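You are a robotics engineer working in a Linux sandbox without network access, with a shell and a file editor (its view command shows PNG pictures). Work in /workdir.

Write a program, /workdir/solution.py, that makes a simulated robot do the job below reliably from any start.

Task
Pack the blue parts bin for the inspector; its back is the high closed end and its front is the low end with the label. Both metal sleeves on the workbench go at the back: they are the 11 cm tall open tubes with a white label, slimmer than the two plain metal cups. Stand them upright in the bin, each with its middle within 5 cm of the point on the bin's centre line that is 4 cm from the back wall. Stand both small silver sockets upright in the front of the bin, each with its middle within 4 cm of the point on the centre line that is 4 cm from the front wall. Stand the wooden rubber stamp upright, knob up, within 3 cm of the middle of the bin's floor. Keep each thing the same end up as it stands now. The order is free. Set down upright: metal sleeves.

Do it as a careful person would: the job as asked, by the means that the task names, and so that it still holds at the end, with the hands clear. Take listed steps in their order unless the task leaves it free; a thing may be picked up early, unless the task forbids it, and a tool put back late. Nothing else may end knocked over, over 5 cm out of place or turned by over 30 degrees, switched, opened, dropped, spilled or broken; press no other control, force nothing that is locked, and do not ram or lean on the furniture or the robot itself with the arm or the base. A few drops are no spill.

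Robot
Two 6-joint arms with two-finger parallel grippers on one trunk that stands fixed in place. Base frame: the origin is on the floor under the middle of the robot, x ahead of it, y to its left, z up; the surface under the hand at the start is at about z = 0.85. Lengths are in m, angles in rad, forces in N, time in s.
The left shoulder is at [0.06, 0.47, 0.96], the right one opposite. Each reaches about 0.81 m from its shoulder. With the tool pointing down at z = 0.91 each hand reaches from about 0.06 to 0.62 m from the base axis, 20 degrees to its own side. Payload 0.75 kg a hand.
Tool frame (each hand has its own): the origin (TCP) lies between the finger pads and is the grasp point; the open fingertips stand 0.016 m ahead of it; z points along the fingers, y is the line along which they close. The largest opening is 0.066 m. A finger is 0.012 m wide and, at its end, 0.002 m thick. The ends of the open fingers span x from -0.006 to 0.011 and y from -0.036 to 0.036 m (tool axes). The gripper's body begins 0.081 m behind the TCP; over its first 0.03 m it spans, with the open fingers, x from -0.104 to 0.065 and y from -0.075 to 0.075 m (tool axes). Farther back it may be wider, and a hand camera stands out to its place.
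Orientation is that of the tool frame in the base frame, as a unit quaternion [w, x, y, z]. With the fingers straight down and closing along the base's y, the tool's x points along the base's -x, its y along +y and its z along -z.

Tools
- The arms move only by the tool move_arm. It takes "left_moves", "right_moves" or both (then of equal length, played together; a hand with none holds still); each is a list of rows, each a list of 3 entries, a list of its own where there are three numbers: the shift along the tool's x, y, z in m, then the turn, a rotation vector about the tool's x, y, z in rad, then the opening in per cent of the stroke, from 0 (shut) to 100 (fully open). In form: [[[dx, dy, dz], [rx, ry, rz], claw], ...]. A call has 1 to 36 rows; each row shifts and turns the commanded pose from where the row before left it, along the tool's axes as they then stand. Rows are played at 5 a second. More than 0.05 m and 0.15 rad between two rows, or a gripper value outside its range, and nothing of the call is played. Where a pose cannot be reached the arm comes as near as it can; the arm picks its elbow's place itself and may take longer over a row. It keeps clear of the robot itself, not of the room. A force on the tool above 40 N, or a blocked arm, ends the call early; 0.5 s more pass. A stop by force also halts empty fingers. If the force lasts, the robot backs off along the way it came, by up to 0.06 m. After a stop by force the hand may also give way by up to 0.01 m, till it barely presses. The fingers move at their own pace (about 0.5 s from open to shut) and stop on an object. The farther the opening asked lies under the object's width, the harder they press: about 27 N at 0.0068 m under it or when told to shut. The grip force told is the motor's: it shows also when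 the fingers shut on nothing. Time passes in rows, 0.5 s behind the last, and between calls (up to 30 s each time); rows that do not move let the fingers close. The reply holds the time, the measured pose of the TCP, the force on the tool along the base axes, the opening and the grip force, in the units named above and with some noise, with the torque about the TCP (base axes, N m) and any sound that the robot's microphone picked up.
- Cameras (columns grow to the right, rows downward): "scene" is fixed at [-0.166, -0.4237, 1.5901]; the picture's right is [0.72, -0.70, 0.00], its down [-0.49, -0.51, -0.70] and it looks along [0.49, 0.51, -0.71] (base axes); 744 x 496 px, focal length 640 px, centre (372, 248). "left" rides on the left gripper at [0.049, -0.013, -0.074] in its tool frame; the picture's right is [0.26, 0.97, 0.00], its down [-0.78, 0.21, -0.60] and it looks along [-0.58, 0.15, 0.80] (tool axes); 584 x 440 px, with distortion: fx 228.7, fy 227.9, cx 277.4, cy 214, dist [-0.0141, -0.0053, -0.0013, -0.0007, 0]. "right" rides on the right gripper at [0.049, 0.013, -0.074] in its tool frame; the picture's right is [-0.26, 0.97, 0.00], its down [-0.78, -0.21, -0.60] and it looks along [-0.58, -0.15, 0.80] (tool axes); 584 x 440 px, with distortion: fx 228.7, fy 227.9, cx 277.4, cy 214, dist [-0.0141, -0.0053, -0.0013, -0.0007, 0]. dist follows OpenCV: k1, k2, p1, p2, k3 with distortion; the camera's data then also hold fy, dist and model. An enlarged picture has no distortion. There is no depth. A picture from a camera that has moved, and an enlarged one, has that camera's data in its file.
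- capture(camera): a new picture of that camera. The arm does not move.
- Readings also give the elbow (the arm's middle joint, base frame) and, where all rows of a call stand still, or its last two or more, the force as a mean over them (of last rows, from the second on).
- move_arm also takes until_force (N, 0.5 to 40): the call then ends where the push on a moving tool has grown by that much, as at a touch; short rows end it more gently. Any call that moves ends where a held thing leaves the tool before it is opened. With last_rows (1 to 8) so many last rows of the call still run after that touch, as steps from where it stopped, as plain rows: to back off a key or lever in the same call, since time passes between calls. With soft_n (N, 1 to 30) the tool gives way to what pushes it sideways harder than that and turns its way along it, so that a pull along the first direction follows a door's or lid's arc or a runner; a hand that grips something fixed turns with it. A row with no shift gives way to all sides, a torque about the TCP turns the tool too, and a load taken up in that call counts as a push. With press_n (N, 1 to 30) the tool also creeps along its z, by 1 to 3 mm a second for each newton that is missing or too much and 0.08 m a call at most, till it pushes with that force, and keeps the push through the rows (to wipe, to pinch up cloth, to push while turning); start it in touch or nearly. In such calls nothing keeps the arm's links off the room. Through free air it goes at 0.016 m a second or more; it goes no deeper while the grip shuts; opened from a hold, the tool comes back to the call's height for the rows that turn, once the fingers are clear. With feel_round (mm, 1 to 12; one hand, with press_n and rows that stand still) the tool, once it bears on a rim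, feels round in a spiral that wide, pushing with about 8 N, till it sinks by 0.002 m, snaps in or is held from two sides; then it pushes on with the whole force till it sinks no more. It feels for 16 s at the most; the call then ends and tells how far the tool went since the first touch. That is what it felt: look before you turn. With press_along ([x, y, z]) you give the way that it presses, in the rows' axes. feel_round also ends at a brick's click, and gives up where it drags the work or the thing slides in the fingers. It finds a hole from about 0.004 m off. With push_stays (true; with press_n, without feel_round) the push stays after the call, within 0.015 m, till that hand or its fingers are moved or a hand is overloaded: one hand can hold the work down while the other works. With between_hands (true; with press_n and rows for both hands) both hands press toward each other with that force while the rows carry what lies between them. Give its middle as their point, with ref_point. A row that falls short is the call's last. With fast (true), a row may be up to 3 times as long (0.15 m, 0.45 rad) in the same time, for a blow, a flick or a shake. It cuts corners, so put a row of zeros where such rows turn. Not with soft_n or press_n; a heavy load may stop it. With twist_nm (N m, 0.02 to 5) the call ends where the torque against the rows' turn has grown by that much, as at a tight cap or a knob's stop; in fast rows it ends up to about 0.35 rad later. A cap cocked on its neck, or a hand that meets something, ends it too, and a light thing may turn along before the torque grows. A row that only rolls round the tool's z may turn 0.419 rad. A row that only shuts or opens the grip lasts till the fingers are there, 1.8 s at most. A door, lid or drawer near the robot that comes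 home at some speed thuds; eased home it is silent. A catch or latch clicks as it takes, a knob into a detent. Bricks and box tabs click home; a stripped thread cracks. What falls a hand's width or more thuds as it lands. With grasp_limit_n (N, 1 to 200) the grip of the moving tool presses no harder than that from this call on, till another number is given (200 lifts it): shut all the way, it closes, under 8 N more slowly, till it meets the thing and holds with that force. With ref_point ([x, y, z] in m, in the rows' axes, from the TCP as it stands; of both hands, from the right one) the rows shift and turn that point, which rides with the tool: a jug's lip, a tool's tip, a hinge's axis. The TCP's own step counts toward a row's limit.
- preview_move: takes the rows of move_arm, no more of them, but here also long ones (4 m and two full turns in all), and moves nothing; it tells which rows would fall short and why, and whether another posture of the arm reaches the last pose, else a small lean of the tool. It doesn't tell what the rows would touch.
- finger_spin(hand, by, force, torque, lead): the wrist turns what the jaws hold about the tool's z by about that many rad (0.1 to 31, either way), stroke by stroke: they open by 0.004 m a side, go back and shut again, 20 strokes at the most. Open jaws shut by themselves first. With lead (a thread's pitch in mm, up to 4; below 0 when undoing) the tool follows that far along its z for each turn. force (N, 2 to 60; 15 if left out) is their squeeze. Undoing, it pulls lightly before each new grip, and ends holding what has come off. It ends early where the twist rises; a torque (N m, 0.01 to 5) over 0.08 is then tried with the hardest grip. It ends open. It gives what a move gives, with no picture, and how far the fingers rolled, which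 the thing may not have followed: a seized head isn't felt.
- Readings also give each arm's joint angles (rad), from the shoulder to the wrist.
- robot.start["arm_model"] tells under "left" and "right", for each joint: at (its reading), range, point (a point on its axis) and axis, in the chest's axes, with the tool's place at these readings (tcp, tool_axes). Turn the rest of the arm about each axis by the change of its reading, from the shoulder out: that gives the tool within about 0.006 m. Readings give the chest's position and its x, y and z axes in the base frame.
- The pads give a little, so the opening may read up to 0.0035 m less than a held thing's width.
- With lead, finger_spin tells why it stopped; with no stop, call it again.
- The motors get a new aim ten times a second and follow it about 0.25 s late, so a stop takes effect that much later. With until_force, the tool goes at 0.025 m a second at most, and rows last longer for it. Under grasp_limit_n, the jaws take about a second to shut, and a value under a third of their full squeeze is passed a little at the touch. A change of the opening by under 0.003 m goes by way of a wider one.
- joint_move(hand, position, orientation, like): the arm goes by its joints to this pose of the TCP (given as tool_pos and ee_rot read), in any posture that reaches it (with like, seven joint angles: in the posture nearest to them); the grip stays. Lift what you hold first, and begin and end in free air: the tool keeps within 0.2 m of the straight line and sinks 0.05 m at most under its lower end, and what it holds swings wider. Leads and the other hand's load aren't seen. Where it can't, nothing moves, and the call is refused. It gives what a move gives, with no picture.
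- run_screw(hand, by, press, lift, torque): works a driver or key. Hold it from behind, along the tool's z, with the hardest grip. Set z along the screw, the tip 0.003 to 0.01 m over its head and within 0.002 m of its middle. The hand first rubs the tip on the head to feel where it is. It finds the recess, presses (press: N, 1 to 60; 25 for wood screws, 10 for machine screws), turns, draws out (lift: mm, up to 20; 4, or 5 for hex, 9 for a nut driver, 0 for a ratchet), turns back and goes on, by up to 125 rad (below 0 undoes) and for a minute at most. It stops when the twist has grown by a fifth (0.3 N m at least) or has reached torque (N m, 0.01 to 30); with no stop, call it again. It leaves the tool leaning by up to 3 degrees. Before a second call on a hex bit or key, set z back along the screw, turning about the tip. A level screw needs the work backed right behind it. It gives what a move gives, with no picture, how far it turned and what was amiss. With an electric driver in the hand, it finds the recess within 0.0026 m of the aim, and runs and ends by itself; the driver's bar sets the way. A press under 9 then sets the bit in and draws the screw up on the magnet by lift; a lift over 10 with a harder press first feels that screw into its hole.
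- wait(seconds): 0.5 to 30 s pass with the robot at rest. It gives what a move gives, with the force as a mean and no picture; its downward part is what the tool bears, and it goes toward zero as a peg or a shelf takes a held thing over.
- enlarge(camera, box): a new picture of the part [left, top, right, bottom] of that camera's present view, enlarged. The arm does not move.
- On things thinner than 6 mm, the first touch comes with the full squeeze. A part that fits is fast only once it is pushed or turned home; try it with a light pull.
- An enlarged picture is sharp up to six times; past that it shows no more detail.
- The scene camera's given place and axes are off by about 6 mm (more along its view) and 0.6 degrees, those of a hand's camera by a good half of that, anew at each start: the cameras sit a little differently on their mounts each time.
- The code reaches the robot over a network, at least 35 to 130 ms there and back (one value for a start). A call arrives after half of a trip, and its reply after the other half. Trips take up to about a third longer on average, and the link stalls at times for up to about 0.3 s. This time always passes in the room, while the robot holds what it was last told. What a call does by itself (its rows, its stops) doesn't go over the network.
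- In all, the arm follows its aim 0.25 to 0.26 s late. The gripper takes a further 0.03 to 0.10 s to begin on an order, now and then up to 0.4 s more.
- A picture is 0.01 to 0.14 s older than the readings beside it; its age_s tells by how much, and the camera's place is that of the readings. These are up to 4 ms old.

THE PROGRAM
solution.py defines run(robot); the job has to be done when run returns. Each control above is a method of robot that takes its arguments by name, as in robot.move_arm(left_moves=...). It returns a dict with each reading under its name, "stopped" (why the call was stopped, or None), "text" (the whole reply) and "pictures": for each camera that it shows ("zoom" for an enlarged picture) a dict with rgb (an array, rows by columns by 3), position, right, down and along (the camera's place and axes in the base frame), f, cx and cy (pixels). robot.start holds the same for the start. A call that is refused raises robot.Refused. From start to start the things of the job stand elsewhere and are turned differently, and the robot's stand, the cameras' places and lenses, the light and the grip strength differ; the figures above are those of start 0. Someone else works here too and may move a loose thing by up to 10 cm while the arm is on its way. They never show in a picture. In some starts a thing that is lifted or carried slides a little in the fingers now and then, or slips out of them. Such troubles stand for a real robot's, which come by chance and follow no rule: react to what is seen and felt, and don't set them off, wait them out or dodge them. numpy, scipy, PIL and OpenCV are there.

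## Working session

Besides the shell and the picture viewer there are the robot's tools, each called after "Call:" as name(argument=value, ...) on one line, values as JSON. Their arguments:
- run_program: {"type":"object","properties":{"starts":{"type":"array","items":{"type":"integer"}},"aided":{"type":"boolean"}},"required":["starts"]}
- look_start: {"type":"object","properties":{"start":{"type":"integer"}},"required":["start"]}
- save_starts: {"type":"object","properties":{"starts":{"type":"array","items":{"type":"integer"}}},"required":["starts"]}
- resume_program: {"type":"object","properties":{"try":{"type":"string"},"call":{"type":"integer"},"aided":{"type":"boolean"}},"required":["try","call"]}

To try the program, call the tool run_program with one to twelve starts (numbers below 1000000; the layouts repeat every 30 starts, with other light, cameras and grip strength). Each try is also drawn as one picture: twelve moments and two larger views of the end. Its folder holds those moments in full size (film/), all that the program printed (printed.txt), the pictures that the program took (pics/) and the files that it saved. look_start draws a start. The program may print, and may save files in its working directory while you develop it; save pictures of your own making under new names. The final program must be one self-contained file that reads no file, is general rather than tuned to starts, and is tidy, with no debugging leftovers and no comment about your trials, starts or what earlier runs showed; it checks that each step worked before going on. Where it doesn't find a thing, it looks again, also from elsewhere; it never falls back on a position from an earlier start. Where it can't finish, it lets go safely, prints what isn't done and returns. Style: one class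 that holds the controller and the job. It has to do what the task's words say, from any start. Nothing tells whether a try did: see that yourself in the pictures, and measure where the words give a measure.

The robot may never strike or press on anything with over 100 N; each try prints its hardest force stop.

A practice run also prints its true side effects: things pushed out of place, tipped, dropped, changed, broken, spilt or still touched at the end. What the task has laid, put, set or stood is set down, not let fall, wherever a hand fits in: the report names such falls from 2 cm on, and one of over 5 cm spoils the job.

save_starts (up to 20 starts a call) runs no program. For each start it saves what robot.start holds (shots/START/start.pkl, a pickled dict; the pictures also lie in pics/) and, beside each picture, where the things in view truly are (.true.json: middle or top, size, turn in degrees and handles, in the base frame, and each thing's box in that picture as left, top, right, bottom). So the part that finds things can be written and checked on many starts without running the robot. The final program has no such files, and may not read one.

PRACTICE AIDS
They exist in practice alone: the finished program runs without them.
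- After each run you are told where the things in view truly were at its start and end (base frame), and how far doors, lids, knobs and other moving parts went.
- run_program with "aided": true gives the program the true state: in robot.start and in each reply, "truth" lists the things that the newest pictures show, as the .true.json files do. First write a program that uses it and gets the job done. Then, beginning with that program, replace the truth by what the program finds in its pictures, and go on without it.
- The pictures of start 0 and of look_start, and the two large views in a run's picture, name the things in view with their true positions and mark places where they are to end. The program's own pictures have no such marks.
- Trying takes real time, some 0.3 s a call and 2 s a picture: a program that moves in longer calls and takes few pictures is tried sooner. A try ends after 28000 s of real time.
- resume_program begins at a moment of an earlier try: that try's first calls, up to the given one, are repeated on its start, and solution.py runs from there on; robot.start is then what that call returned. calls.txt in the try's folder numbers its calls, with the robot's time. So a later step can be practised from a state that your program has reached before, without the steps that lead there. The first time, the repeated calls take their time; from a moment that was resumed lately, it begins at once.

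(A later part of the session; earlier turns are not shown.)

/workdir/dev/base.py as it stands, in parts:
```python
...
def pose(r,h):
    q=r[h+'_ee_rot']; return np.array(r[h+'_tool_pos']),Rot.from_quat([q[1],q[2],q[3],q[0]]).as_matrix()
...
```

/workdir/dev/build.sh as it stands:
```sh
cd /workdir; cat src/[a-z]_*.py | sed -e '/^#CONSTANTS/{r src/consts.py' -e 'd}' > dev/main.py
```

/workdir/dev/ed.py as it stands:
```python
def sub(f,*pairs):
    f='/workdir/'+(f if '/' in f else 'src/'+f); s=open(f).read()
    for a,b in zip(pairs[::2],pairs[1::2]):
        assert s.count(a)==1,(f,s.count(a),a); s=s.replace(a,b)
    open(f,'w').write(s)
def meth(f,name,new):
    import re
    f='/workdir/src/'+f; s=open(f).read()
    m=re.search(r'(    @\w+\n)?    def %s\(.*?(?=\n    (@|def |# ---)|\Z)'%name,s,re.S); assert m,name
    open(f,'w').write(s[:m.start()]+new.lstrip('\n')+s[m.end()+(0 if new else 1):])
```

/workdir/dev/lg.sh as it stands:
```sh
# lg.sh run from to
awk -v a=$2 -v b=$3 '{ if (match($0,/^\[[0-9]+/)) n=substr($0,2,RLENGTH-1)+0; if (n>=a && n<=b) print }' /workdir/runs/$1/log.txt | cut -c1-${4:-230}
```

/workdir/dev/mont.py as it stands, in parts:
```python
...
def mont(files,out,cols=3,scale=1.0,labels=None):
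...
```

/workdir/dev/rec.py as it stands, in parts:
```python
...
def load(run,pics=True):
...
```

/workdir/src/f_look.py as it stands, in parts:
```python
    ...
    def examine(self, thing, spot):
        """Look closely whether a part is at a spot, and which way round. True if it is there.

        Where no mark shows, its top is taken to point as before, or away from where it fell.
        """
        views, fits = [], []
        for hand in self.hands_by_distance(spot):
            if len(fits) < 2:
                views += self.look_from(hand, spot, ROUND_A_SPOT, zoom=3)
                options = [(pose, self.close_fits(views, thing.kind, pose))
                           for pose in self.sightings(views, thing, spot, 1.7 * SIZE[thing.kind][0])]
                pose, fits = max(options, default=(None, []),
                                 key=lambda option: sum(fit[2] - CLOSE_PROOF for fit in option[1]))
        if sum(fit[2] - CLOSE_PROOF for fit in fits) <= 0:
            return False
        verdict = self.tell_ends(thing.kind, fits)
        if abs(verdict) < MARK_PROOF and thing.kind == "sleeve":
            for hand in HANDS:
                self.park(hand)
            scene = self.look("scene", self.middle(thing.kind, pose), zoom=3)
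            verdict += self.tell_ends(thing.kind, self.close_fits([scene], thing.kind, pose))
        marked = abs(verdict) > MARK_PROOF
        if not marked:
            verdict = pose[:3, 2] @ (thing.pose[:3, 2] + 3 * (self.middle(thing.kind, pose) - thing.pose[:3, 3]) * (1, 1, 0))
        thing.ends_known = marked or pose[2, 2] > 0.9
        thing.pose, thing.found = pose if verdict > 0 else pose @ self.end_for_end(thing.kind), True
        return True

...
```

```bash
cd /workdir; cat dev/topple.py; sh dev/lg.sh 020_start96 0 700 190 | grep -v -e ' lower True' -e ' lift True' -e ' search' | tail -150
```

```text
"""dev only: lets things fall over on purpose, to practise finding and righting them"""
from harness import *
import harness
def topple(s,thing,rng,into_bin):
    move=s.plan(thing)
    if move.cost==np.inf: return
    hand=move.hand
    if not s.take(thing,move): s.lift(hand,thing.pose,move.grip); return
    base=thing.pose
    if into_bin:
        s.lift(hand,base,move.grip); base=move.place.copy()
        if s.in_bin(base): base[:2,3]=.5*(base[:2,3]+s.estimate[BIN][:2])
        s.cruise(hand,s.above(hand,base,move.grip,CARRY)); s.lower(hand,base,move.grip,(.13,.1,.07))
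    else: s.lift(hand,base,move.grip,.07)
    opts=[]
    for tilt in ((1.25,1.,.8) if thing.kind=='stamp' else (.8,.6,.45,.3,0)):
      for ang in rng.permutation(HEADINGS):
        place=shift(z=.02+SIZE[thing.kind][0]*.7)@base@turn('z',ang)@turn('x',tilt)@turn('z',-ang); pose=place@move.grip
        room=s.clearance(s.obstacles(thing,base),np.array([pose,shift(z=.06)@pose]),s.hand_points(float(s.open_gap(thing.kind,move.grip)))).min()
        low=carry_points(pose,s.hand_points(STROKE))[:,2].min()-BENCH
        if s.within_limits(hand,pose) and s.stretch(hand,pose)<.585 and room>.005 and low>.01 and place[0,2]>-.25 and (thing.kind!='stamp' or abs(np.cos(ang))>.8): opts.append((pose,place))
    if opts: s.travel(hand,opts[0][0],speed=.08)
    thing.pose=s.tool_pose(hand)@np.linalg.inv(move.grip)
    s.set_gap(hand,float(s.open_gap(thing.kind,move.grip))); s.rise(hand); thing.found=False; s.note('toppled',thing.kind,into_bin); return True
def lay(s,thing,rng,into_bin):
    grips,sc=s.grips(thing.kind,True); picks=s.costs_at(thing,[thing.pose],grips)[:,0]+sc; po=s.postures(thing.kind,True)
    rests=[shift(*(thing.pose[:2,3]+rng.normal(0,.03,2)),BENCH)@turn('z',rng.uniform(0,7))@po[rng.integers(len(po))] for _ in range(150)]
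    rests=[r for r in rests if r[0,3]>.29 and not s.in_bin(r)]; s.heading_costs=lambda t,p:np.r_[0,np.full(23,np.inf if t.kind=='stamp' else 0)]
    move=s.best_move(thing,grips,picks,rests,s.costs_at(thing,rests,grips)); del s.heading_costs
    if move.cost==np.inf: s.note('cannot lay'); return True
    hand=move.hand; o=thing.pose
    if not s.take(thing,move): s.lift(hand,thing.pose,move.grip); return
    thing.found=False; s.lift(hand,o,move.grip); s.cruise(hand,s.above(hand,move.place,move.grip,CARRY)); s.lower(hand,move.place,move.grip,(.13,.1,.07,.04,.02))
    s.set_gap(hand,STROKE); s.lift(hand,move.place,move.grip); thing.pose=shift(z=.05)@o; s.note('laid',thing.kind); return True
SCEN=[[],[('sleeve',0),('sleeve',0)],[],[],[]]
old_step=Traced.step
def transfer(s,thing,move):
    if not hasattr(s,'todo'):
        n=int(np.asarray(s.robot.start['pictures']['scene']['rgb']).sum())
        try: n=int(os.getcwd().split('start')[-1])
        except ValueError: s.note(os.getcwd())
        s.rng=np.random.default_rng(n); s.todo=list(SCEN[n%len(SCEN)])
    for k in s.todo:
        if k[0]==thing.kind and not getattr(thing,'dropped',0) and (not k[1] or s.in_bin(move.place)):
            if (topple if k[0]=='socket' else lay)(s,thing,s.rng,k[1]): s.todo.remove(k); thing.dropped=True
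            return
    BinPacker.transfer(s,thing,move)
Traced.transfer=transfer
run=harness.run
[82 t138]  review 0.69 socket(367,-178,868) err(1,2,0) T0
[84 t141] PLAN socket right cost 0.8 pitch -9 to bin(-56,21) up 1
[86 t146]  review 0.78 socket(320,-443,864) err(-1,-0,0) T0
[89 t149]  review 0.75 socket(320,-443,864) err(-1,-0,0) T0
[92 t152]  review 0.43 socket(324,-449,864) err(-21,-6,0) T0
[97 t159]  gap 0 -> 0.0 [-0.5, -1.4, 7.2] foot 0 tilt 0
[98 t161]  gap 34 -> 34.2 [-1.5, -1.7, 4.0] foot 0 tilt 0
[98 t161] ** take failed socket
[108 t175]  review 0.76 sleeve(374,-367,905) err(-3,-1,0) T0
[117 t187]   close socket(409,-443,864) err(-0,0,0) T0 0.90 0.93 0.72
[117 t187]   close socket(407,-447,859) tilt90 err(-2,-4,-5) T0 0.38 0.42 0.31
[117 t187]   ends 0.24
[117 t187]  examine True (409,-442,864) socket(409,-443,864) err(-0,0,0) T0 True
[117 t187] ** find_again True socket(409,-443,864) err(-0,0,0) T0
[117 t187] PLAN socket right cost 1.3 pitch -9 to bin(-56,21) up 1
[119 t191]  review 0.76 socket(409,-443,864) err(-1,-1,0) T0
[122 t194]  review 0.72 socket(408,-444,864) err(-1,-1,0) T0
[125 t196]  review 0.64 socket(410,-444,864) err(0,-1,0) T0
[130 t203]  gap 0 -> 16.7 [0.9, -0.9, 5.5] foot 0 tilt 0
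[137 t213]  in hand (-0,1,-0) 0 deg socket(365,-133,1036) err(0,-1,-0) T6
[137 t213]  bin True 0.82 [28] (1,1,7)
[137 t213]  review 
[137 t213] replan socket right cost 0.6 pitch -9 to bin(-56,21) up 1
[143 t222]  in hand (-0,1,-0) 0 deg socket(367,-129,903) err(-1,1,-0) T6
[149 t229]  gap 34 -> 33.2 [8.8, 7.5, 10.6] foot 3 tilt 4
[153 t233]  review 0.76 socket(367,-177,868) err(-0,2,0) T0 | 0.76 socket(369,-131,868) err(-0,-1,0) T0
[155 t236] PLAN stamp right cost 5.5 pitch 22 to bin(-8,11) up 1
[157 t242]  review 0.73 stamp(324,111,889) err(3,2,0) T0
[160 t245]  review 0.75 stamp(323,111,889) err(2,1,0) T0
[163 t248]  review 0.82 stamp(323,110,889) err(2,1,0) T0
[168 t254]  gap 0 -> 23.9 [-11.7, -25.1, -1.5] foot 0 tilt 0
[175 t264]  in hand (-1,-1,0) 1 deg stamp(418,-138,1045) err(1,-1,-1) T2
[175 t264]  bin True 0.80 [78] (1,-1,4)
[175 t264]  review 0.76 sleeve(378,-367,905) err(-3,-1,0) T0
[175 t264] replan stamp right cost 3.2 pitch 23 to bin(-8,11) up 1
[181 t272]  in hand (1,0,0) 2 deg stamp(414,-139,931) err(-0,-0,-1) T1
[188 t282]  gap 48 -> 48.0 [-3.3, -2.0, 3.0] foot 4 tilt 0
[192 t286]  review 0.75 stamp(417,-140,893) err(-0,-2,0) T0 | 0.80 socket(367,-178,868) err(-1,2,0) T0 | 0.76 socket(370,-129,868) err(-1,2,0) T0
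[194 t288] PLAN sleeve right cost 4.1 pitch 22 to bin(45,-34) up 1
[197 t298]  review 0.86 sleeve(420,-3,905) err(2,-1,0) T0 | 0.53 stamp(417,-143,893) err(-1,-5,0) T0 | 0.78 socket(367,-178,868) err(-1,2,0) T0
[200 t301]  review 0.90 sleeve(420,-1,905) err(1,1,0) T0 | 0.75 socket(367,-178,868) err(-1,3,0) T0
[203 t304]  review 0.92 sleeve(420,-1,905) err(2,1,0) T0
[208 t311]  gap 0 -> 59.5 [3.6, -1.1, 5.6] foot 0 tilt 0
[220 t331]  gap 66 -> 65.9 [1.4, -2.4, 3.5] foot 15 tilt 90
[224 t336] ** laid sleeve
[231 t349]  review 0.77 stamp(420,-138,893) err(2,0,0) T0 | 0.81 socket(369,-178,868) err(1,2,0) T0 | 0.78 socket(371,-129,868) err(0,2,0) T0
[241 t364]   close sleeve(427,42,879) tilt90 err(1,1,-1) T90 0.85 0.89 0.87
[241 t364]   ends 0.09
[244 t369]   close sleeve(427,42,879) tilt90 err(1,1,-1) T90 0.88
[244 t369]   ends 0.00
[244 t369]  examine True (428,42,879) sleeve(427,42,879) tilt90 err(1,1,-1) T90 False
[244 t369] ** find_again True sleeve(427,42,879) tilt90 err(1,1,-1) T90
[244 t369] PLAN sleeve left cost 36.6 pitch -110 to (330,35) up 0
[246 t376]  review 
[249 t379]  review 
[252 t382]  review 
[257 t389]  gap 0 -> 58.3 [2.2, -2.4, 5.4] foot 0 tilt 90
[264 t400] **  in hand (-6,-22,-1) 16 deg sleeve(339,88,1039) tilt81 err(1,-1,1) T97
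[264 t400]  review 
[264 t400] replan sleeve left cost 51.6 pitch -94 to (330,35) up 0
[270 t411]  in hand (0,0,0) 0 deg sleeve(340,90,919) tilt90 err(2,-0,1) T88
[276 t419]  gap 66 -> 66.1 [7.3, -6.3, 6.2] foot -11 tilt 90
[280 t423]  review 0.70 sleeve(335,87,879) tilt90 err(1,-3,-1) T90
[291 t435]   close sleeve(334,93,879) tilt90 err(0,3,-1) T90 0.69 0.63 0.74
[291 t435]   ends 0.01
[294 t440]   close sleeve(334,93,879) tilt90 err(0,3,-1) T90 0.90
[294 t440]   ends 0.05
[294 t440]  examine True (335,87,879) sleeve(334,93,879) tilt90 err(0,3,-1) T90 False
[294 t440] PLAN sleeve left cost 20.6 pitch 45 to (330,60) up 1
[296 t448]  review 
[299 t451]  review 
[302 t454]  review 0.84 sleeve(334,91,879) tilt90 err(-1,1,-1) T90
[307 t460]  gap 0 -> 58.1 [2.3, -0.9, 5.6] foot -11 tilt 90
[314 t472]  in hand (-0,0,-0) 0 deg sleeve(329,72,1072) tilt10 err(-1,2,0) T171
[314 t472]  review 
[314 t472] replan sleeve left cost 24.9 pitch 45 to (330,60) up 1
[320 t480]  in hand (-1,1,0) 0 deg sleeve(331,60,941) err(1,3,-0) T179
[327 t489]  gap 66 -> 66.0 [-15.2, 15.0, 0.3] foot 0 tilt 180
[331 t493]  review 0.90 sleeve(333,60,905) err(3,3,0) T180
[342 t504]   close sleeve(331,61,905) err(0,4,0) T180 0.82 0.81 0.80
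[342 t504]   ends 0.12
[345 t509]   close sleeve(331,61,905) err(0,4,0) T180 0.81
[345 t509]   ends -0.07
[345 t509]  examine True (333,60,905) sleeve(331,61,905) err(0,4,0) T180 True
[345 t509] PLAN sleeve right cost 3.7 pitch 22 to bin(45,-34) up 1
[347 t516]  review 0.85 sleeve(333,59,905) err(3,2,0) T180
[350 t519]  review 0.85 sleeve(334,60,905) err(4,2,0) T180
[353 t522]  review 0.86 sleeve(333,61,905) err(2,3,0) T180
[358 t528]  gap 0 -> 59.2 [9.7, 23.2, 0.6] foot 0 tilt 180
[365 t538]  in hand (0,1,-1) 0 deg sleeve(463,-185,1068) tilt5 err(0,-1,-3) T174
[365 t538]  bin True 0.61 [23] (-0,0,-0)
[365 t538]  review 
[365 t538] replan sleeve right cost 2.3 pitch 22 to bin(45,-34) up 1
[371 t545]  in hand (-0,-0,-0) 0 deg sleeve(468,-184,944) err(-0,-2,0) T180
[378 t554]  gap 66 -> 65.9 [4.9, 6.5, 6.9] foot 4 tilt 180
[382 t558]  review 0.91 sleeve(470,-185,909) err(-1,-3,0) T180 | 0.63 stamp(416,-139,893) err(-1,-1,0) T0 | 0.76 socket(370,-131,868) err(-0,-0,0) T0
[384 t560] PLAN sleeve right cost 4.9 pitch 13 to bin(45,34) up 1
[387 t572]  review 0.85 sleeve(377,-367,905) err(-3,-1,0) T0 | 0.51 stamp(418,-135,893) err(0,3,0) T0 | 0.56 socket(370,-130,868) err(-0,0,0) T0
[390 t575]  review 0.88 sleeve(377,-366,905) err(-3,-0,0) T0
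[393 t578]  review 0.92 sleeve(376,-365,905) err(-3,0,0) T0
[398 t585]  gap 0 -> 59.6 [-0.1, -0.7, 7.6] foot 0 tilt 0
[410 t606]  gap 66 -> 66.0 [-0.3, 1.2, 4.8] foot 8 tilt 90
[414 t610] ** laid sleeve
[418 t617]  review 0.68 stamp(418,-135,893) err(0,3,0) T0 | 0.66 socket(370,-131,868) err(-0,0,0) T0
[424 t627]   close sleeve(356,-408,879) tilt90 err(-7,-2,-1) T90 0.73 0.67
[424 t627]   ends 0.00
[427 t630]   close sleeve(356,-408,879) tilt90 err(-7,-2,-1) T90 0.88
[427 t630]   ends 0.02
[427 t630]  examine True (358,-407,879) sleeve(356,-408,879) tilt90 err(-7,-2,-1) T90 False
[427 t630] ** find_again True sleeve(356,-408,879) tilt90 err(-7,-2,-1) T90
[427 t630] PLAN sleeve right cost 22.5 pitch 35 to (330,-300) up 1
[429 t639]  review 
[432 t642]  review 
[435 t645]  review 0.88 sleeve(357,-404,879) tilt90 err(-7,3,-1) T90
[440 t652]  gap 0 -> 58.6 [-3.3, -0.2, 4.7] foot -12 tilt 90
[447 t663]  in hand (1,1,-1) 0 deg sleeve(329,-302,1065) err(-4,1,-4) T178
[447 t663]  review 
[447 t663] replan sleeve right cost 26.3 pitch 34 to (330,-330) up 1
[449 t666]  in hand (0,0,0) 0 deg sleeve(332,-328,1064) err(-4,1,-4) T178
[449 t666]  review 
[449 t666] replan sleeve right cost 26.2 pitch 34 to (330,-330) up 1
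[455 t675]  in hand (-0,-0,0) 0 deg sleeve(329,-330,941) err(-4,1,-3) T179
[463 t684]  gap 66 -> 66.0 [-2.6, -1.2, 7.1] foot 0 tilt 180
[467 t688]  review 0.86 sleeve(330,-330,905) err(-4,2,0) T180
[475 t696]   close sleeve(332,-331,905) err(-3,1,0) T180 0.95 0.91
[475 t696]   close sleeve(310,-307,879) tilt90 err(-24,25,-26) T180 0.36 0.20
[475 t696]   ends 0.00
[478 t700]   close sleeve(332,-331,905) err(-3,1,0) T180 0.70
[478 t700]   ends -0.12
[478 t700]  examine True (330,-330,905) sleeve(332,-331,905) err(-3,1,0) T180 True
[478 t700] PLAN sleeve right cost 4.9 pitch 13 to bin(45,34) up 1
[480 t704]  review 0.83 sleeve(330,-332,905) err(-4,-0,0) T180
[483 t707]  review 0.85 sleeve(330,-332,905) err(-4,0,0) T180
[486 t710]  review 0.87 sleeve(332,-331,905) err(-2,1,0) T180
[491 t717]  gap 0 -> 57.7 [-1.1, -2.0, 5.8] foot 0 tilt 180
[498 t726]  in hand (2,2,0) 0 deg sleeve(461,-121,1074) tilt5 err(1,0,1) T175
[498 t726]  bin True 0.58 [43] (0,-2,-10)
[498 t726]  review 
[498 t726] replan sleeve right cost 2.4 pitch 13 to bin(45,34) up 1
[504 t733]  in hand (-3,-1,0) 0 deg sleeve(466,-121,941) err(-2,1,-0) T179
[511 t742]  gap 66 -> 66.3 [16.3, 12.1, 0.7] foot 4 tilt 180
[515 t745]  review 0.90 sleeve(472,-117,909) err(2,1,0) T180 | 0.73 sleeve(470,-186,909) err(-1,-1,0) T180 | 0.43 stamp(416,-140,893) err(-2,0,0) T0 | 0.62 socket(368,-179,868) err(1,1,0) T0
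[531 t770]  bin True 0.92 [114, 126, 81, 100] (-0,1,-0)
[531 t770]  review 0.76 sleeve(472,-117,909) err(2,1,0) T180 | 0.81 sleeve(471,-184,909) err(0,-0,0) T180 | 0.77 stamp(418,-138,893) err(0,0,0) T0 | 0.77 socket(368,-179,868) err(0,1,0) T0 |
[531 t770]   close sleeve(472,-117,909) err(2,1,0) T180 0.83 0.84
[531 t770]   close sleeve(471,-184,909) err(0,-0,0) T180 0.84 0.87
[531 t770]   close stamp(418,-138,893) err(0,0,0) T0 0.84 0.84
[531 t770]   close socket(368,-179,868) err(0,1,0) T0 0.70 0.56 0.93 0.85
[531 t770]   close socket(371,-130,868) err(0,1,0) T0 0.86 0.83
The bin is packed.
```

```bash
cd /workdir; cat dev/t33.py; cat dev/rec.py; ls runs/020_start96 | head -40; ls runs/020_start96/pics | wc -l; ls runs/020_start96/pics | tail -60 | head -60; cat dev/mont.py
```

```text
from inhand import *
ims=[]
for a in sys.argv[1:]:
    run,n=a.split(':')
    for s in samples('runs/'+run):
        if s.name.split(':')[1] in n.split(','):
            b=s.b; b.look=lambda h:s.view; b.tool_pose=lambda h:s.tool; t=SimpleNamespace(kind=s.kind); m=SimpleNamespace(hand=s.hand,grip=s.grip)
            b.look_past(t,m); im=show_thing(b,s.view,s.kind,s.tool@np.linalg.inv(s.grip)); im=show_thing(b,s.view,s.kind,t.pose,im,col=(0,0,255)); ims.append(im[20:380,100:480])
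grid(ims,3)
"""dev only: records every call; fake robot for kinematic checks"""
import pickle,numpy as np,cv2,time
class Rec:
    def __init__(s,robot): s.r=robot; s.start=robot.start; s.Refused=robot.Refused; s.f=open('calls.pkl','wb'); s.n=0; s.truth={}; s.notes=[]; s.put('start',{},robot.start)
    def put(s,name,kw,r):
        r=dict(r); r['pictures']={k:{a:b for a,b in p.items() if a!='rgb'} for k,p in r.get('pictures',{}).items()}
        pickle.dump((name,kw,r),s.f); s.f.flush()
    def __getattr__(s,name):
        def f(**kw):
            r=getattr(s.r,name)(**kw); s.n+=1; s.put(name,kw,r); s.last=r; s.truth.update(things(r.get('truth',[])))
            if name in('move_arm','wait'):
                extra=[l for l in r['text'].split('\n') if not l.startswith(('time','left_','right_','chest','left joints','right joints','head pan','stops so far'))]
                if extra or r['stopped']: print('  !! call',s.n,'t',r['time'],extra); s.notes.append('%d %s'%(s.n,' '.join(extra)[:75]))
            return r
        return f
def load(run,pics=True):
    import glob
    out=[]
    with open(run+'/calls.pkl','rb') as f:
        while True:
            try: out.append(pickle.load(f))
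            except EOFError: break
    files=[f for f in sorted(glob.glob(run+'/pics/*.png')) if not f.split('/')[-1].startswith('000')]
    k=0
    for i,(n,kw,r) in enumerate(out):
        for c,p in r['pictures'].items():
            if i==0: p['file']=f'{run}/pics/000_{c}.png'
            else: p['file']=files[k]; k+=1
            if pics: p['rgb']=cv2.imread(p['file'])[...,::-1].copy()
    return out
def things(tr):
    out={}
    for t in tr:
        if 'centre' in t: out.setdefault(t['name'],[]).append(t)
    return out
def first_views(run):
    V=pickle.load(open(run+'/first.pkl','rb'))
    for v in V: v.rgb=v.rgb.astype(np.float32); v.free=v.free.astype(np.float32)
    return V
calls.pkl
calls.txt
film
film.png
first.pkl
log.txt
main_used.txt
pics
printed.txt
solution.py
state_103.pkl
state_117.pkl
state_155.pkl
state_194.pkl
state_224.pkl
state_244.pkl
state_294.pkl
state_345.pkl
state_384.pkl
state_414.pkl
state_427.pkl
state_44.pkl
state_478.pkl
state_517.pkl
state_531.pkl
state_84.pkl
278
467_zoom.json
467_zoom.png
469_scene.json
469_scene.png
470_zoom.json
470_zoom.png
472_right.json
472_right.png
475_right.json
475_right.png
478_right.json
478_right.png
491_right.json
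491_right.png
493_right.json
493_right.png
499_right.json
499_right.png
511_right.json
511_right.png
515_right.json
515_right.png
516_zoom.json
516_zoom.png
518_right.json
518_right.png
519_zoom.json
519_zoom.png
522_scene.json
522_scene.png
523_zoom.json
523_zoom.png
525_right.json
525_right.png
528_right.json
528_right.png
531_right.json
531_right.png
543_right.json
543_right.png
549_right.json
549_right.png
561_right.json
561_right.png
566_left.json
566_left.png
567_zoom.json
567_zoom.png
569_left.json
569_left.png
570_zoom.json
570_zoom.png
573_right.json
573_right.png
574_zoom.json
574_zoom.png
576_right.json
576_right.png
577_zoom.json
577_zoom.png
import cv2,numpy as np,sys
def mont(files,out,cols=3,scale=1.0,labels=None):
    ims=[cv2.imread(f) if isinstance(f,str) else f for f in files]
    h=max(i.shape[0] for i in ims);w=max(i.shape[1] for i in ims)
    rows=(len(ims)+cols-1)//cols
    M=np.zeros((rows*h,cols*w,3),np.uint8)
    for k,i in enumerate(ims):
        i=i.copy()
        if labels: cv2.putText(i,str(labels[k]),(5,20),0,0.7,(0,255,255),2)
        M[k//cols*h:k//cols*h+i.shape[0],k%cols*w:k%cols*w+i.shape[1]]=i
    if scale!=1: M=cv2.resize(M,None,fx=scale,fy=scale,interpolation=cv2.INTER_AREA)
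    cv2.imwrite(out,M)
```

```bash
cd /workdir/dev; cat > t36.py <<'E'
import sys
from rec import *; from mont import mont
C=load('/workdir/runs/'+sys.argv[1],False); fs=[];L=[]
for a in sys.argv[2:]:
    lo,hi=map(int,a.split('-'))
    for i in range(lo,hi+1):
        for c,p in C[i][2]['pictures'].items():
            if c=='zoom' or lo==hi: fs.append(p['file']); L.append(i)
mont(fs,'a.jpg',4,.6,L)
E
python t36.py 020_start96 232-244 281-294 332-345 468-478
```

```text
(no output)
```

View /workdir/dev/a.jpg

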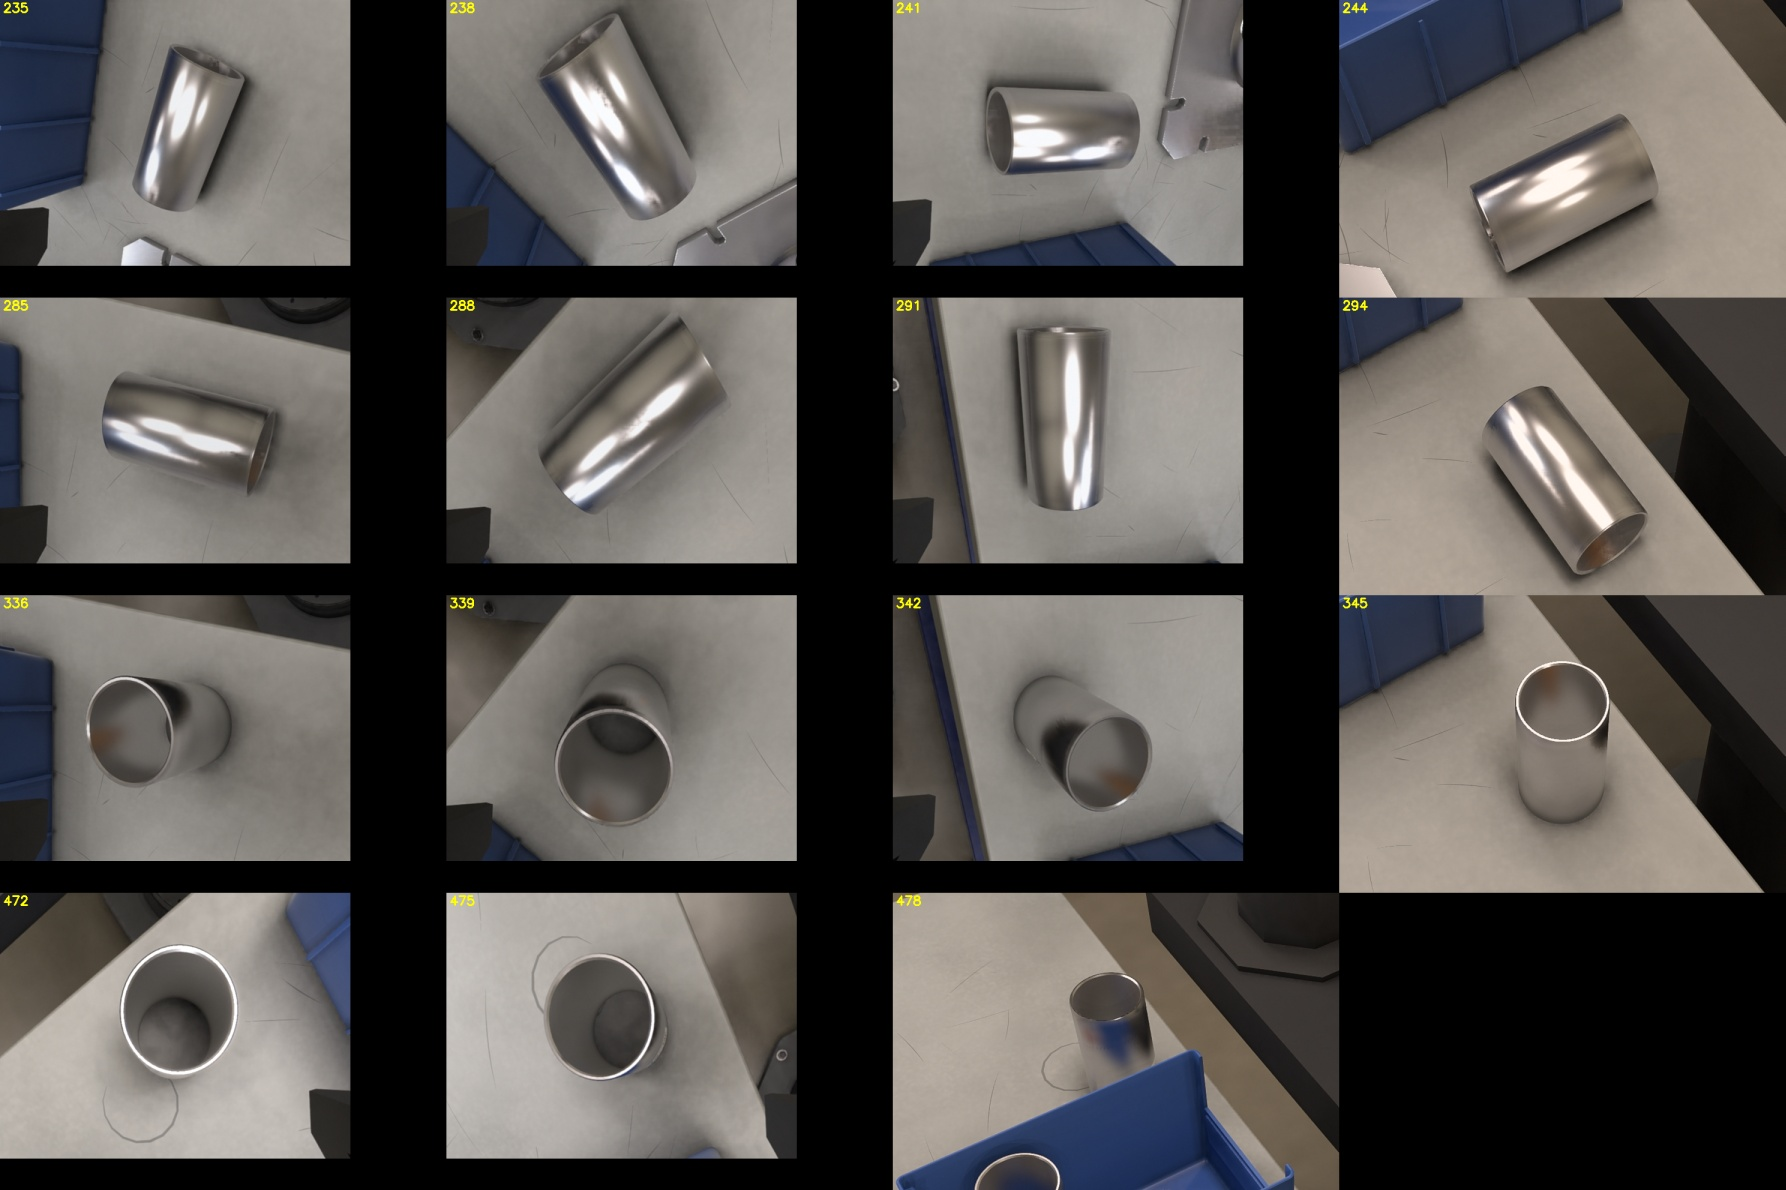

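```bash
cd /workdir/dev; python - <<'E'
from ed import *
sub('f_look.py',"thing.ends_known = marked or pose[2, 2] > 0.9","thing.ends_known = marked or (pose[2, 2] > 0.9 and (thing.ends_known or thing.moves > 7))")
E
sh build.sh 2>/dev/null || (cd ..; sh dev/build.sh); cat inhand.py t32.py; cd ..; python dev/t33.py 020_start102:70,202 020_start107:64
```

```text
from off import *
import main
def samples(run):
    """in-hand views with the pose believed at the grip and the true change since"""
    L=load(run); S=sorted(int(f.split('_')[-1][:-4]) for f in glob.glob(run+'/state_*.pkl')); out=[]
    b=None; op={'left':100,'right':100}; held=None; TT={}
    for i,(n,kw,r) in enumerate(L):
        TT.update(things(r.get('truth',[])))
        if b is not None:
            if n=='move_arm':
                b.readings=r; h='left' if 'left_moves' in kw else 'right'; o=kw[h+'_moves'][-1][2]
                if o==0 and op[h]>0:
                    tool=b.tool_pose(h); t=min(b.parts,key=lambda t:np.linalg.norm((t.pose-tool)[:2,3])); held=(t.kind,np.linalg.inv(t.pose)@tool)
                    c=min(TT[NAME[t.kind]],key=lambda c:np.linalg.norm(c['centre']-tool[:3,3])); rel0=(c['centre']-tool[:3,3])@tool[:3,:3]; t.found=False
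                if o>0: held=None
                op[h]=o
            elif n=='capture' and kw['camera'] in HANDS:
                v=b.make_view(kw['camera'],r['pictures'][kw['camera']])
                if held is None: b.review([v])
                elif b.gap(h)>.008:
                    tool=b.tool_pose(h); c=min(TT[NAME[held[0]]],key=lambda c:np.linalg.norm(c['centre']-tool[:3,3]))
                    out.append(SimpleNamespace(b=b,view=v,kind=held[0],grip=held[1],tool=tool,hand=h,name='%s:%d'%(run[5:],i),slide=tool[:3,:3]@((c['centre']-tool[:3,3])@tool[:3,:3]-rel0),tilt=c['tilt'],gap=b.gap(h)))
        if i in S and held is None:
            b=BinPacker.__new__(BinPacker); b.__dict__.update(pickle.load(open(f'{run}/state_{i}.pkl','rb'))); b.readings=[q for _,_,q in L[:i+1] if 'time' in q][-1]
    return out
if __name__=='__main__':
    X=[s for a in sys.argv[1:] for run in sorted(glob.glob('runs/%s*'%a)) for s in samples(run)]
    pickle.dump(X,open('/tmp/inhand.pkl','wb'))
    for s in X:
        if s.kind=='stamp': print(s.name,s.kind,np.round(s.slide*1e3),s.tilt,'gap %.1f'%(s.gap*1e3))
from inhand import *
def one(run):
    o=[]
    for s in samples(run):
        b=s.b; b.look=lambda h:s.view; b.tool_pose=lambda h:s.tool; t=SimpleNamespace(kind=s.kind); m=SimpleNamespace(hand=s.hand,grip=s.grip)
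        l0=b.likeness([s.view],s.kind,(s.tool@np.linalg.inv(s.grip))[None])[0]; free=s.view.free.copy()
        b.look_past(t,m); s.view.free=free; l1=b.likeness([s.view],s.kind,t.pose[None])[0]
        d=b.middle(s.kind,t.pose)-b.middle(s.kind,s.tool@np.linalg.inv(s.grip))
        o.append((s.name,s.kind,s.slide,d,s.tilt,np.degrees(np.arccos(np.clip(t.pose[2,2],-1,1))),l0,l1))
    return o
if __name__=='__main__':
    from multiprocessing import Pool
    R=[x for o in Pool(2).map(one,[r for a in sys.argv[1:] for r in sorted(glob.glob('runs/%s*'%a)) if r not in('runs/017_start3','runs/017_start33','runs/017_start0')],1) for x in o]
    print(len(R))
    for n,k,sl,d,tt,t,l0,l1 in R:
        if abs(sl[2])>.007 or abs(d-sl)[2]>.004 or np.linalg.norm(d)>.006 or min(abs(tt-t),abs(180-tt-t))>7 or l1<CONVINCING[k]: print(n,k,'true',(sl*1e3).round(),tt,'est',(d*1e3).round(),'%.0f  %.2f>%.2f'%(t,l0,l1))
```

View /workdir/dev/a.jpg

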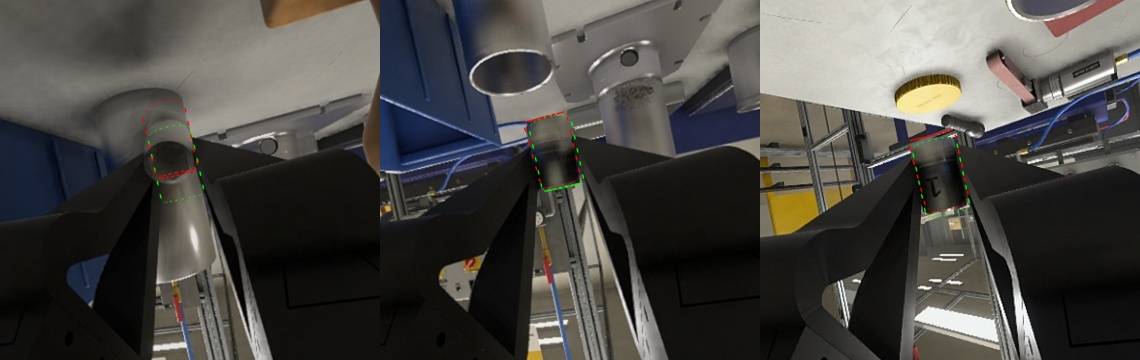

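```bash
cd /workdir; sh dev/lg.sh 020_start102 40 330 200 | grep -v -e ' lift True' -e ' search' -e ' review' -e ' close' | head -90; echo; sh dev/lg.sh 020_start107 40 130 200 | grep -v -e ' lift True' -e ' search' -e ' review' -e ' close' -e 'lower True'
```

```text
[44 t70] survey 20 69 65 74 61 60 70 56 78 79 90 74 81 61 83 74 90 80 88 89 bin (370,-100,-2)
[44 t70] stock housing(609,166,995) err(3,1,0) T0 | sleeve(393,-307,905) err(-0,-0,0) T0 | sleeve(360,36,905) err(1,-0,0) T0 | cup(544,377,910) err(3,2,-0) T0 | cup(648,386,910) err(106,12,-0) T0 | st
[44 t70] PLAN socket right cost 24.4 pitch -55 to (300,60) up 1
[48 t98]  lower True 0.105 (0,1,4)(1,0,1) [-0.8, -2.2, 4.9] 2.3
[51 t101]  lower True 0.058 (0,0,-3)(1,-1,1) [-0.4, 0.2, 4.2] 1.9
[56 t107]  lower True 0 (-1,-1,0)(0,0,1)(1,1,1)(0,-1,0) [0.2, 3.7, 4.3] 2.3
[57 t108]  gap 0 -> 15.1 [0.2, 3.7, 4.3] foot 0 tilt 0
[64 t117]  in hand (-0,0,-0) 0 deg socket(301,61,1008) tilt2 err(6,-2,8) T52
[64 t117] replan socket right cost 29.0 pitch -55 to (300,60) up 1
[69 t127]  lower True 0.035 (0,2,-6)(-1,0,0)(-1,-1,8)(1,0,10)(2,0,2) [0.2, 3.2, 4.6] 2.5
[70 t127] **  in hand (1,-1,-10) 0 deg socket(303,60,891) err(8,-1,-1) T52
[75 t133]  lower True -0.012 (2,-1,1)(0,0,1)(0,0,0)(0,0,0)(0,1,5) [-0.6, 3.7, 7.9] 4.5
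[77 t135]  gap 34 -> 33.5 [-2.3, -13.9, 3.7] foot -4 tilt 53
[83 t142] PLAN socket right cost 4.9 pitch -14 to bin(-56,-28) up 1
[85 t145] ** lost socket(300,60,864) err(15,11,6) T90
[85 t145] ** take failed socket
[102 t171]   ends -0.55
[102 t171]  examine True (286,49,859) socket(286,50,859) tilt90 err(1,1,1) T90 True
[102 t171] ** find_again True socket(286,50,859) tilt90 err(1,1,1) T90
[102 t171] PLAN socket left cost 113.2 pitch 55 to (314,30) up 0
[102 t171] PLAN socket right cost 1.4 pitch -4 to bin(-56,-14) up 1
[107 t189]  lower True 0.105 (0,2,3)(-1,2,1) [-0.8, 0.9, 6.5] 1.7
[110 t192]  lower True 0.058 (0,0,-1)(0,0,0) [0.6, -0.9, 6.2] 1.6
[115 t198]  lower True 0 (0,0,0)(0,0,1)(1,0,0)(0,0,0) [1.7, 0.6, 7.6] 2.2
[116 t199]  gap 0 -> 17.4 [1.7, 0.6, 7.6] foot 0 tilt 0
[123 t207]  in hand (-0,1,0) 0 deg socket(314,-117,1035) err(-0,-1,0) T1
[123 t207]  bin True 0.68 [20] (-0,-1,-4)
[123 t207] replan socket right cost 0.6 pitch -4 to bin(-56,-14) up 1
[128 t216]  lower True 0.035 (1,1,4)(1,1,1)(-1,-1,0)(0,0,1)(0,-1,1) [0.5, 1.4, 5.9] 2.3
[129 t216]  in hand (0,-1,-0) 0 deg socket(314,-117,904) err(1,0,1) T1
[133 t221]  lower True -0.012 (1,0,0)(1,1,0)(0,-1,0)(0,0,3) [1.7, 1.2, 12.7] 5.1
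[135 t223]  gap 34 -> 33.5 [-2.8, -1.6, 6.9] foot 4 tilt 1
[141 t230] PLAN socket right cost 61.7 pitch 70 to (344,-270) up 0
[146 t245]  lower True 0.105 (0,1,3)(0,0,-1) [-2.1, -4.2, 3.4] 2.0
[149 t248]  lower True 0.058 (1,-1,-2)(1,0,1) [-2.7, -10.3, 1.6] 0.2
[154 t253]  lower True 0 (-1,-1,-2)(0,2,4)(0,1,-2)(-1,2,3) [2.7, 21.6, 10.5] 7.6
[155 t254]  gap 0 -> 15.9 [2.7, 21.6, 10.5] foot -5 tilt 90
[162 t264]  in hand (1,2,0) 0 deg socket(331,-267,1023) tilt90 err(1,-1,1) T89
[162 t264] replan socket right cost 54.8 pitch 70 to (344,-270) up 0
[167 t278]  lower True 0.035 (0,-1,0)(0,-1,3)(1,1,1)(1,-1,1)(0,1,1) [-0.7, 1.4, 6.3] 1.8
[168 t278]  in hand (-2,1,-0) 0 deg socket(330,-268,896) tilt90 err(1,0,2) T89
[173 t283]  lower True -0.012 (0,0,1)(0,-1,-1)(0,0,0)(2,1,4)(2,1,4) [0.4, 3.6, 19.6] 6.4
[175 t286]  gap 34 -> 33.8 [3.4, 2.3, 3.8] foot -3 tilt 89
[181 t293] PLAN socket right cost 29.7 pitch -55 to (300,60) up 1
[186 t309]  lower True 0.105 (0,0,3)(0,0,2) [0.3, -0.8, 6.8] 1.8
[189 t312]  lower True 0.058 (1,2,0)(0,0,1) [-1.2, 2.4, 7.2] 2.1
[194 t317]  lower True 0 (-1,-1,0)(0,-1,0)(0,1,0)(0,1,0) [-3.5, 1.9, 8.1] 2.3
[195 t318]  gap 0 -> 17.6 [-3.5, 1.9, 8.1] foot -2 tilt 90
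[202 t332] **  in hand (-1,4,-1) 19 deg socket(302,59,1028) tilt19 err(2,-1,-1) T1
[202 t332] ** no plan socket True
[202 t332] ** bring failed socket
[204 t336] **  in hand (1,-6,2) 17 deg socket(303,61,1036) tilt18 err(4,-1,2) T19
[204 t336] replan socket right cost 27.7 pitch -56 to (300,60) up 1
[206 t340]  in hand (-0,1,-0) 0 deg socket(298,63,1023) err(4,-1,1) T2
[206 t340] replan socket right cost 28.0 pitch -56 to (300,60) up 1
[211 t350]  lower True 0.035 (0,0,-6)(-1,1,-2)(1,-2,4)(0,0,1)(1,0,0) [-0.6, 2.1, 4.7] 2.5
[212 t350]  in hand (-1,2,-0) 0 deg socket(299,59,899) err(5,-1,1) T2
[217 t356]  lower True -0.012 (0,0,0)(1,-1,1)(1,-1,-2)(2,1,3)(2,1,3) [1.7, 10.3, 6.8] 4.7
[219 t358]  gap 34 -> 33.8 [-1.2, 0.8, 3.8] foot 0 tilt 3
[225 t365] PLAN socket right cost 5.4 pitch -14 to bin(-56,28) up 1
[230 t372]  lower True 0.105 (-1,0,7)(-1,-1,12) [-1.2, -5.2, 0.9] 0.8
[233 t375]  lower True 0.058 (1,0,1)(1,0,4) [0.2, 3.5, 5.3] 2.8
[234 t375] ** lost socket(298,62,864) err(-43,-45,0) T0
[234 t375] ** take failed socket
[253 t404]   ends 0.45
[253 t404]  examine True (341,108,864) socket(342,109,864) err(0,2,0) T0 True
[253 t404] ** find_again True socket(342,109,864) err(0,2,0) T0
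[253 t404] PLAN socket left cost 18.5 pitch -14 to (300,60) up 1
[257 t411]  lower True 0.105 (0,0,3)(0,0,1) [1.9, -0.9, 6.1] 2.4
[260 t414]  lower True 0.058 (0,0,1)(0,-1,1) [3.4, -1.6, 5.9] 2.5
[265 t420]  lower True 0 (-1,-1,0)(0,1,0)(1,1,0)(0,0,0) [-0.1, -0.5, 5.5] 2.3
[266 t421]  gap 0 -> 17.1 [-0.1, -0.5, 5.5] foot 0 tilt 0
[273 t431]  in hand (-0,-1,0) 0 deg socket(302,62,1031) err(1,2,0) T1
[273 t431] replan socket left cost 26.9 pitch -14 to (300,60) up 1
[278 t440]  lower True 0.035 (1,0,4)(-1,-2,1)(0,0,0)(0,0,0)(2,0,0) [1.0, -2.4, 5.3] 2.3
[279 t440]  in hand (0,0,0) 0 deg socket(301,61,899) err(0,2,1) T1
[284 t446]  lower True -0.012 (0,0,0)(1,-1,0)(0,1,1)(1,-1,2)(2,-2,7) [0.9, -2.6, 18.2] 8.4
[286 t448]  gap 34 -> 33.7 [-0.7, -1.8, 7.2] foot 0 tilt 0
[292 t455] PLAN socket right cost 5.3 pitch -14 to bin(-56,28) up 1
[298 t467]  lower True 0.105 (0,2,4)(0,0,0) [-0.8, -1.8, 4.6] 2.5
[301 t470]  lower True 0.058 (0,-1,-3)(1,0,0) [-8.3, -19.1, -1.9] -1.5
[306 t476]  lower True 0 (0,0,2)(1,1,2)(1,-1,1)(0,0,1) [1.5, 2.6, 6.1] 3.4
[307 t477]  gap 0 -> 15.5 [1.5, 2.6, 6.1] foot 0 tilt 0
[314 t488]  in hand (0,2,-0) 0 deg socket(315,-70,1022) err(0,-1,0) T2
[314 t488]  bin True 0.78 [31] (-0,1,10)
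[314 t488] replan socket right cost 1.0 pitch -14 to bin(-56,28) up 1
[319 t496]  lower True 0.035 (-1,0,-3)(0,0,1)(1,-1,7)(2,0,5)(0,-1,2) [2.1, 0.8, 6.3] 2.7
[320 t496]  in hand (-0,-2,0) 0 deg socket(314,-71,905) err(0,-0,-0) T0
[324 t501]  lower True -0.012 (-1,0,0)(-1,1,0)(-1,0,0)(1,0,1) [4.7, 7.2, 12.7] 6.3
[326 t503]  gap 34 -> 33.8 [6.8, 9.6, 9.6] foot 4 tilt 0

[44 t72] survey 20 90 88 80 59 62 78 64 78 73 79 42 64 69 87 58 62 80 67 61 bin (406,-69,1506)
[44 t72] stock housing(660,215,995) err(-1,2,0) T0 | sleeve(395,-235,905) err(1,0,0) T0 | sleeve(488,219,905) err(-2,1,0) T0 | cup(595,427,910) err(-3,4,-0) T0 | cup(707,444,910) err(109,21,-0) T0 | s
[44 t72] PLAN socket right cost 19.7 pitch -55 to (360,-300) up 1
[57 t109]  gap 0 -> 16.2 [-0.6, -2.6, 3.6] foot 0 tilt 0
[64 t121] **  in hand (-5,-0,-3) 14 deg socket(361,-294,1023) tilt14 err(-1,2,-2) T1
[64 t121] ** no plan socket True
[64 t121] ** bring failed socket
[66 t126]  in hand (-1,-0,-0) 0 deg socket(360,-298,1034) err(-1,2,-2) T14
[66 t126] ** no plan socket True
[66 t126] ** bring failed socket
[68 t130]  in hand (-0,0,-0) 0 deg socket(359,-298,1033) err(-1,3,-2) T14
[68 t130] ** no plan socket True
[68 t130] ** bring failed socket
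[90 t160]  gap 34 -> 33.7 [-0.7, -8.3, 8.2] foot 0 tilt 1
[96 t167] PLAN socket right cost 19.8 pitch -55 to (360,-300) up 1
[110 t184]  gap 0 -> 15.7 [-1.4, -6.0, 4.2] foot 0 tilt 0
[117 t196]  in hand (-1,-1,-0) 0 deg socket(361,-295,1026) err(-2,2,1) T1
[117 t196] replan socket right cost 26.5 pitch -55 to (360,-300) up 1
[123 t206]  in hand (1,1,0) 0 deg socket(362,-300,899) err(0,1,2) T0
[130 t214]  gap 34 -> 33.8 [0.4, 4.2, 7.7] foot 0 tilt 0
```

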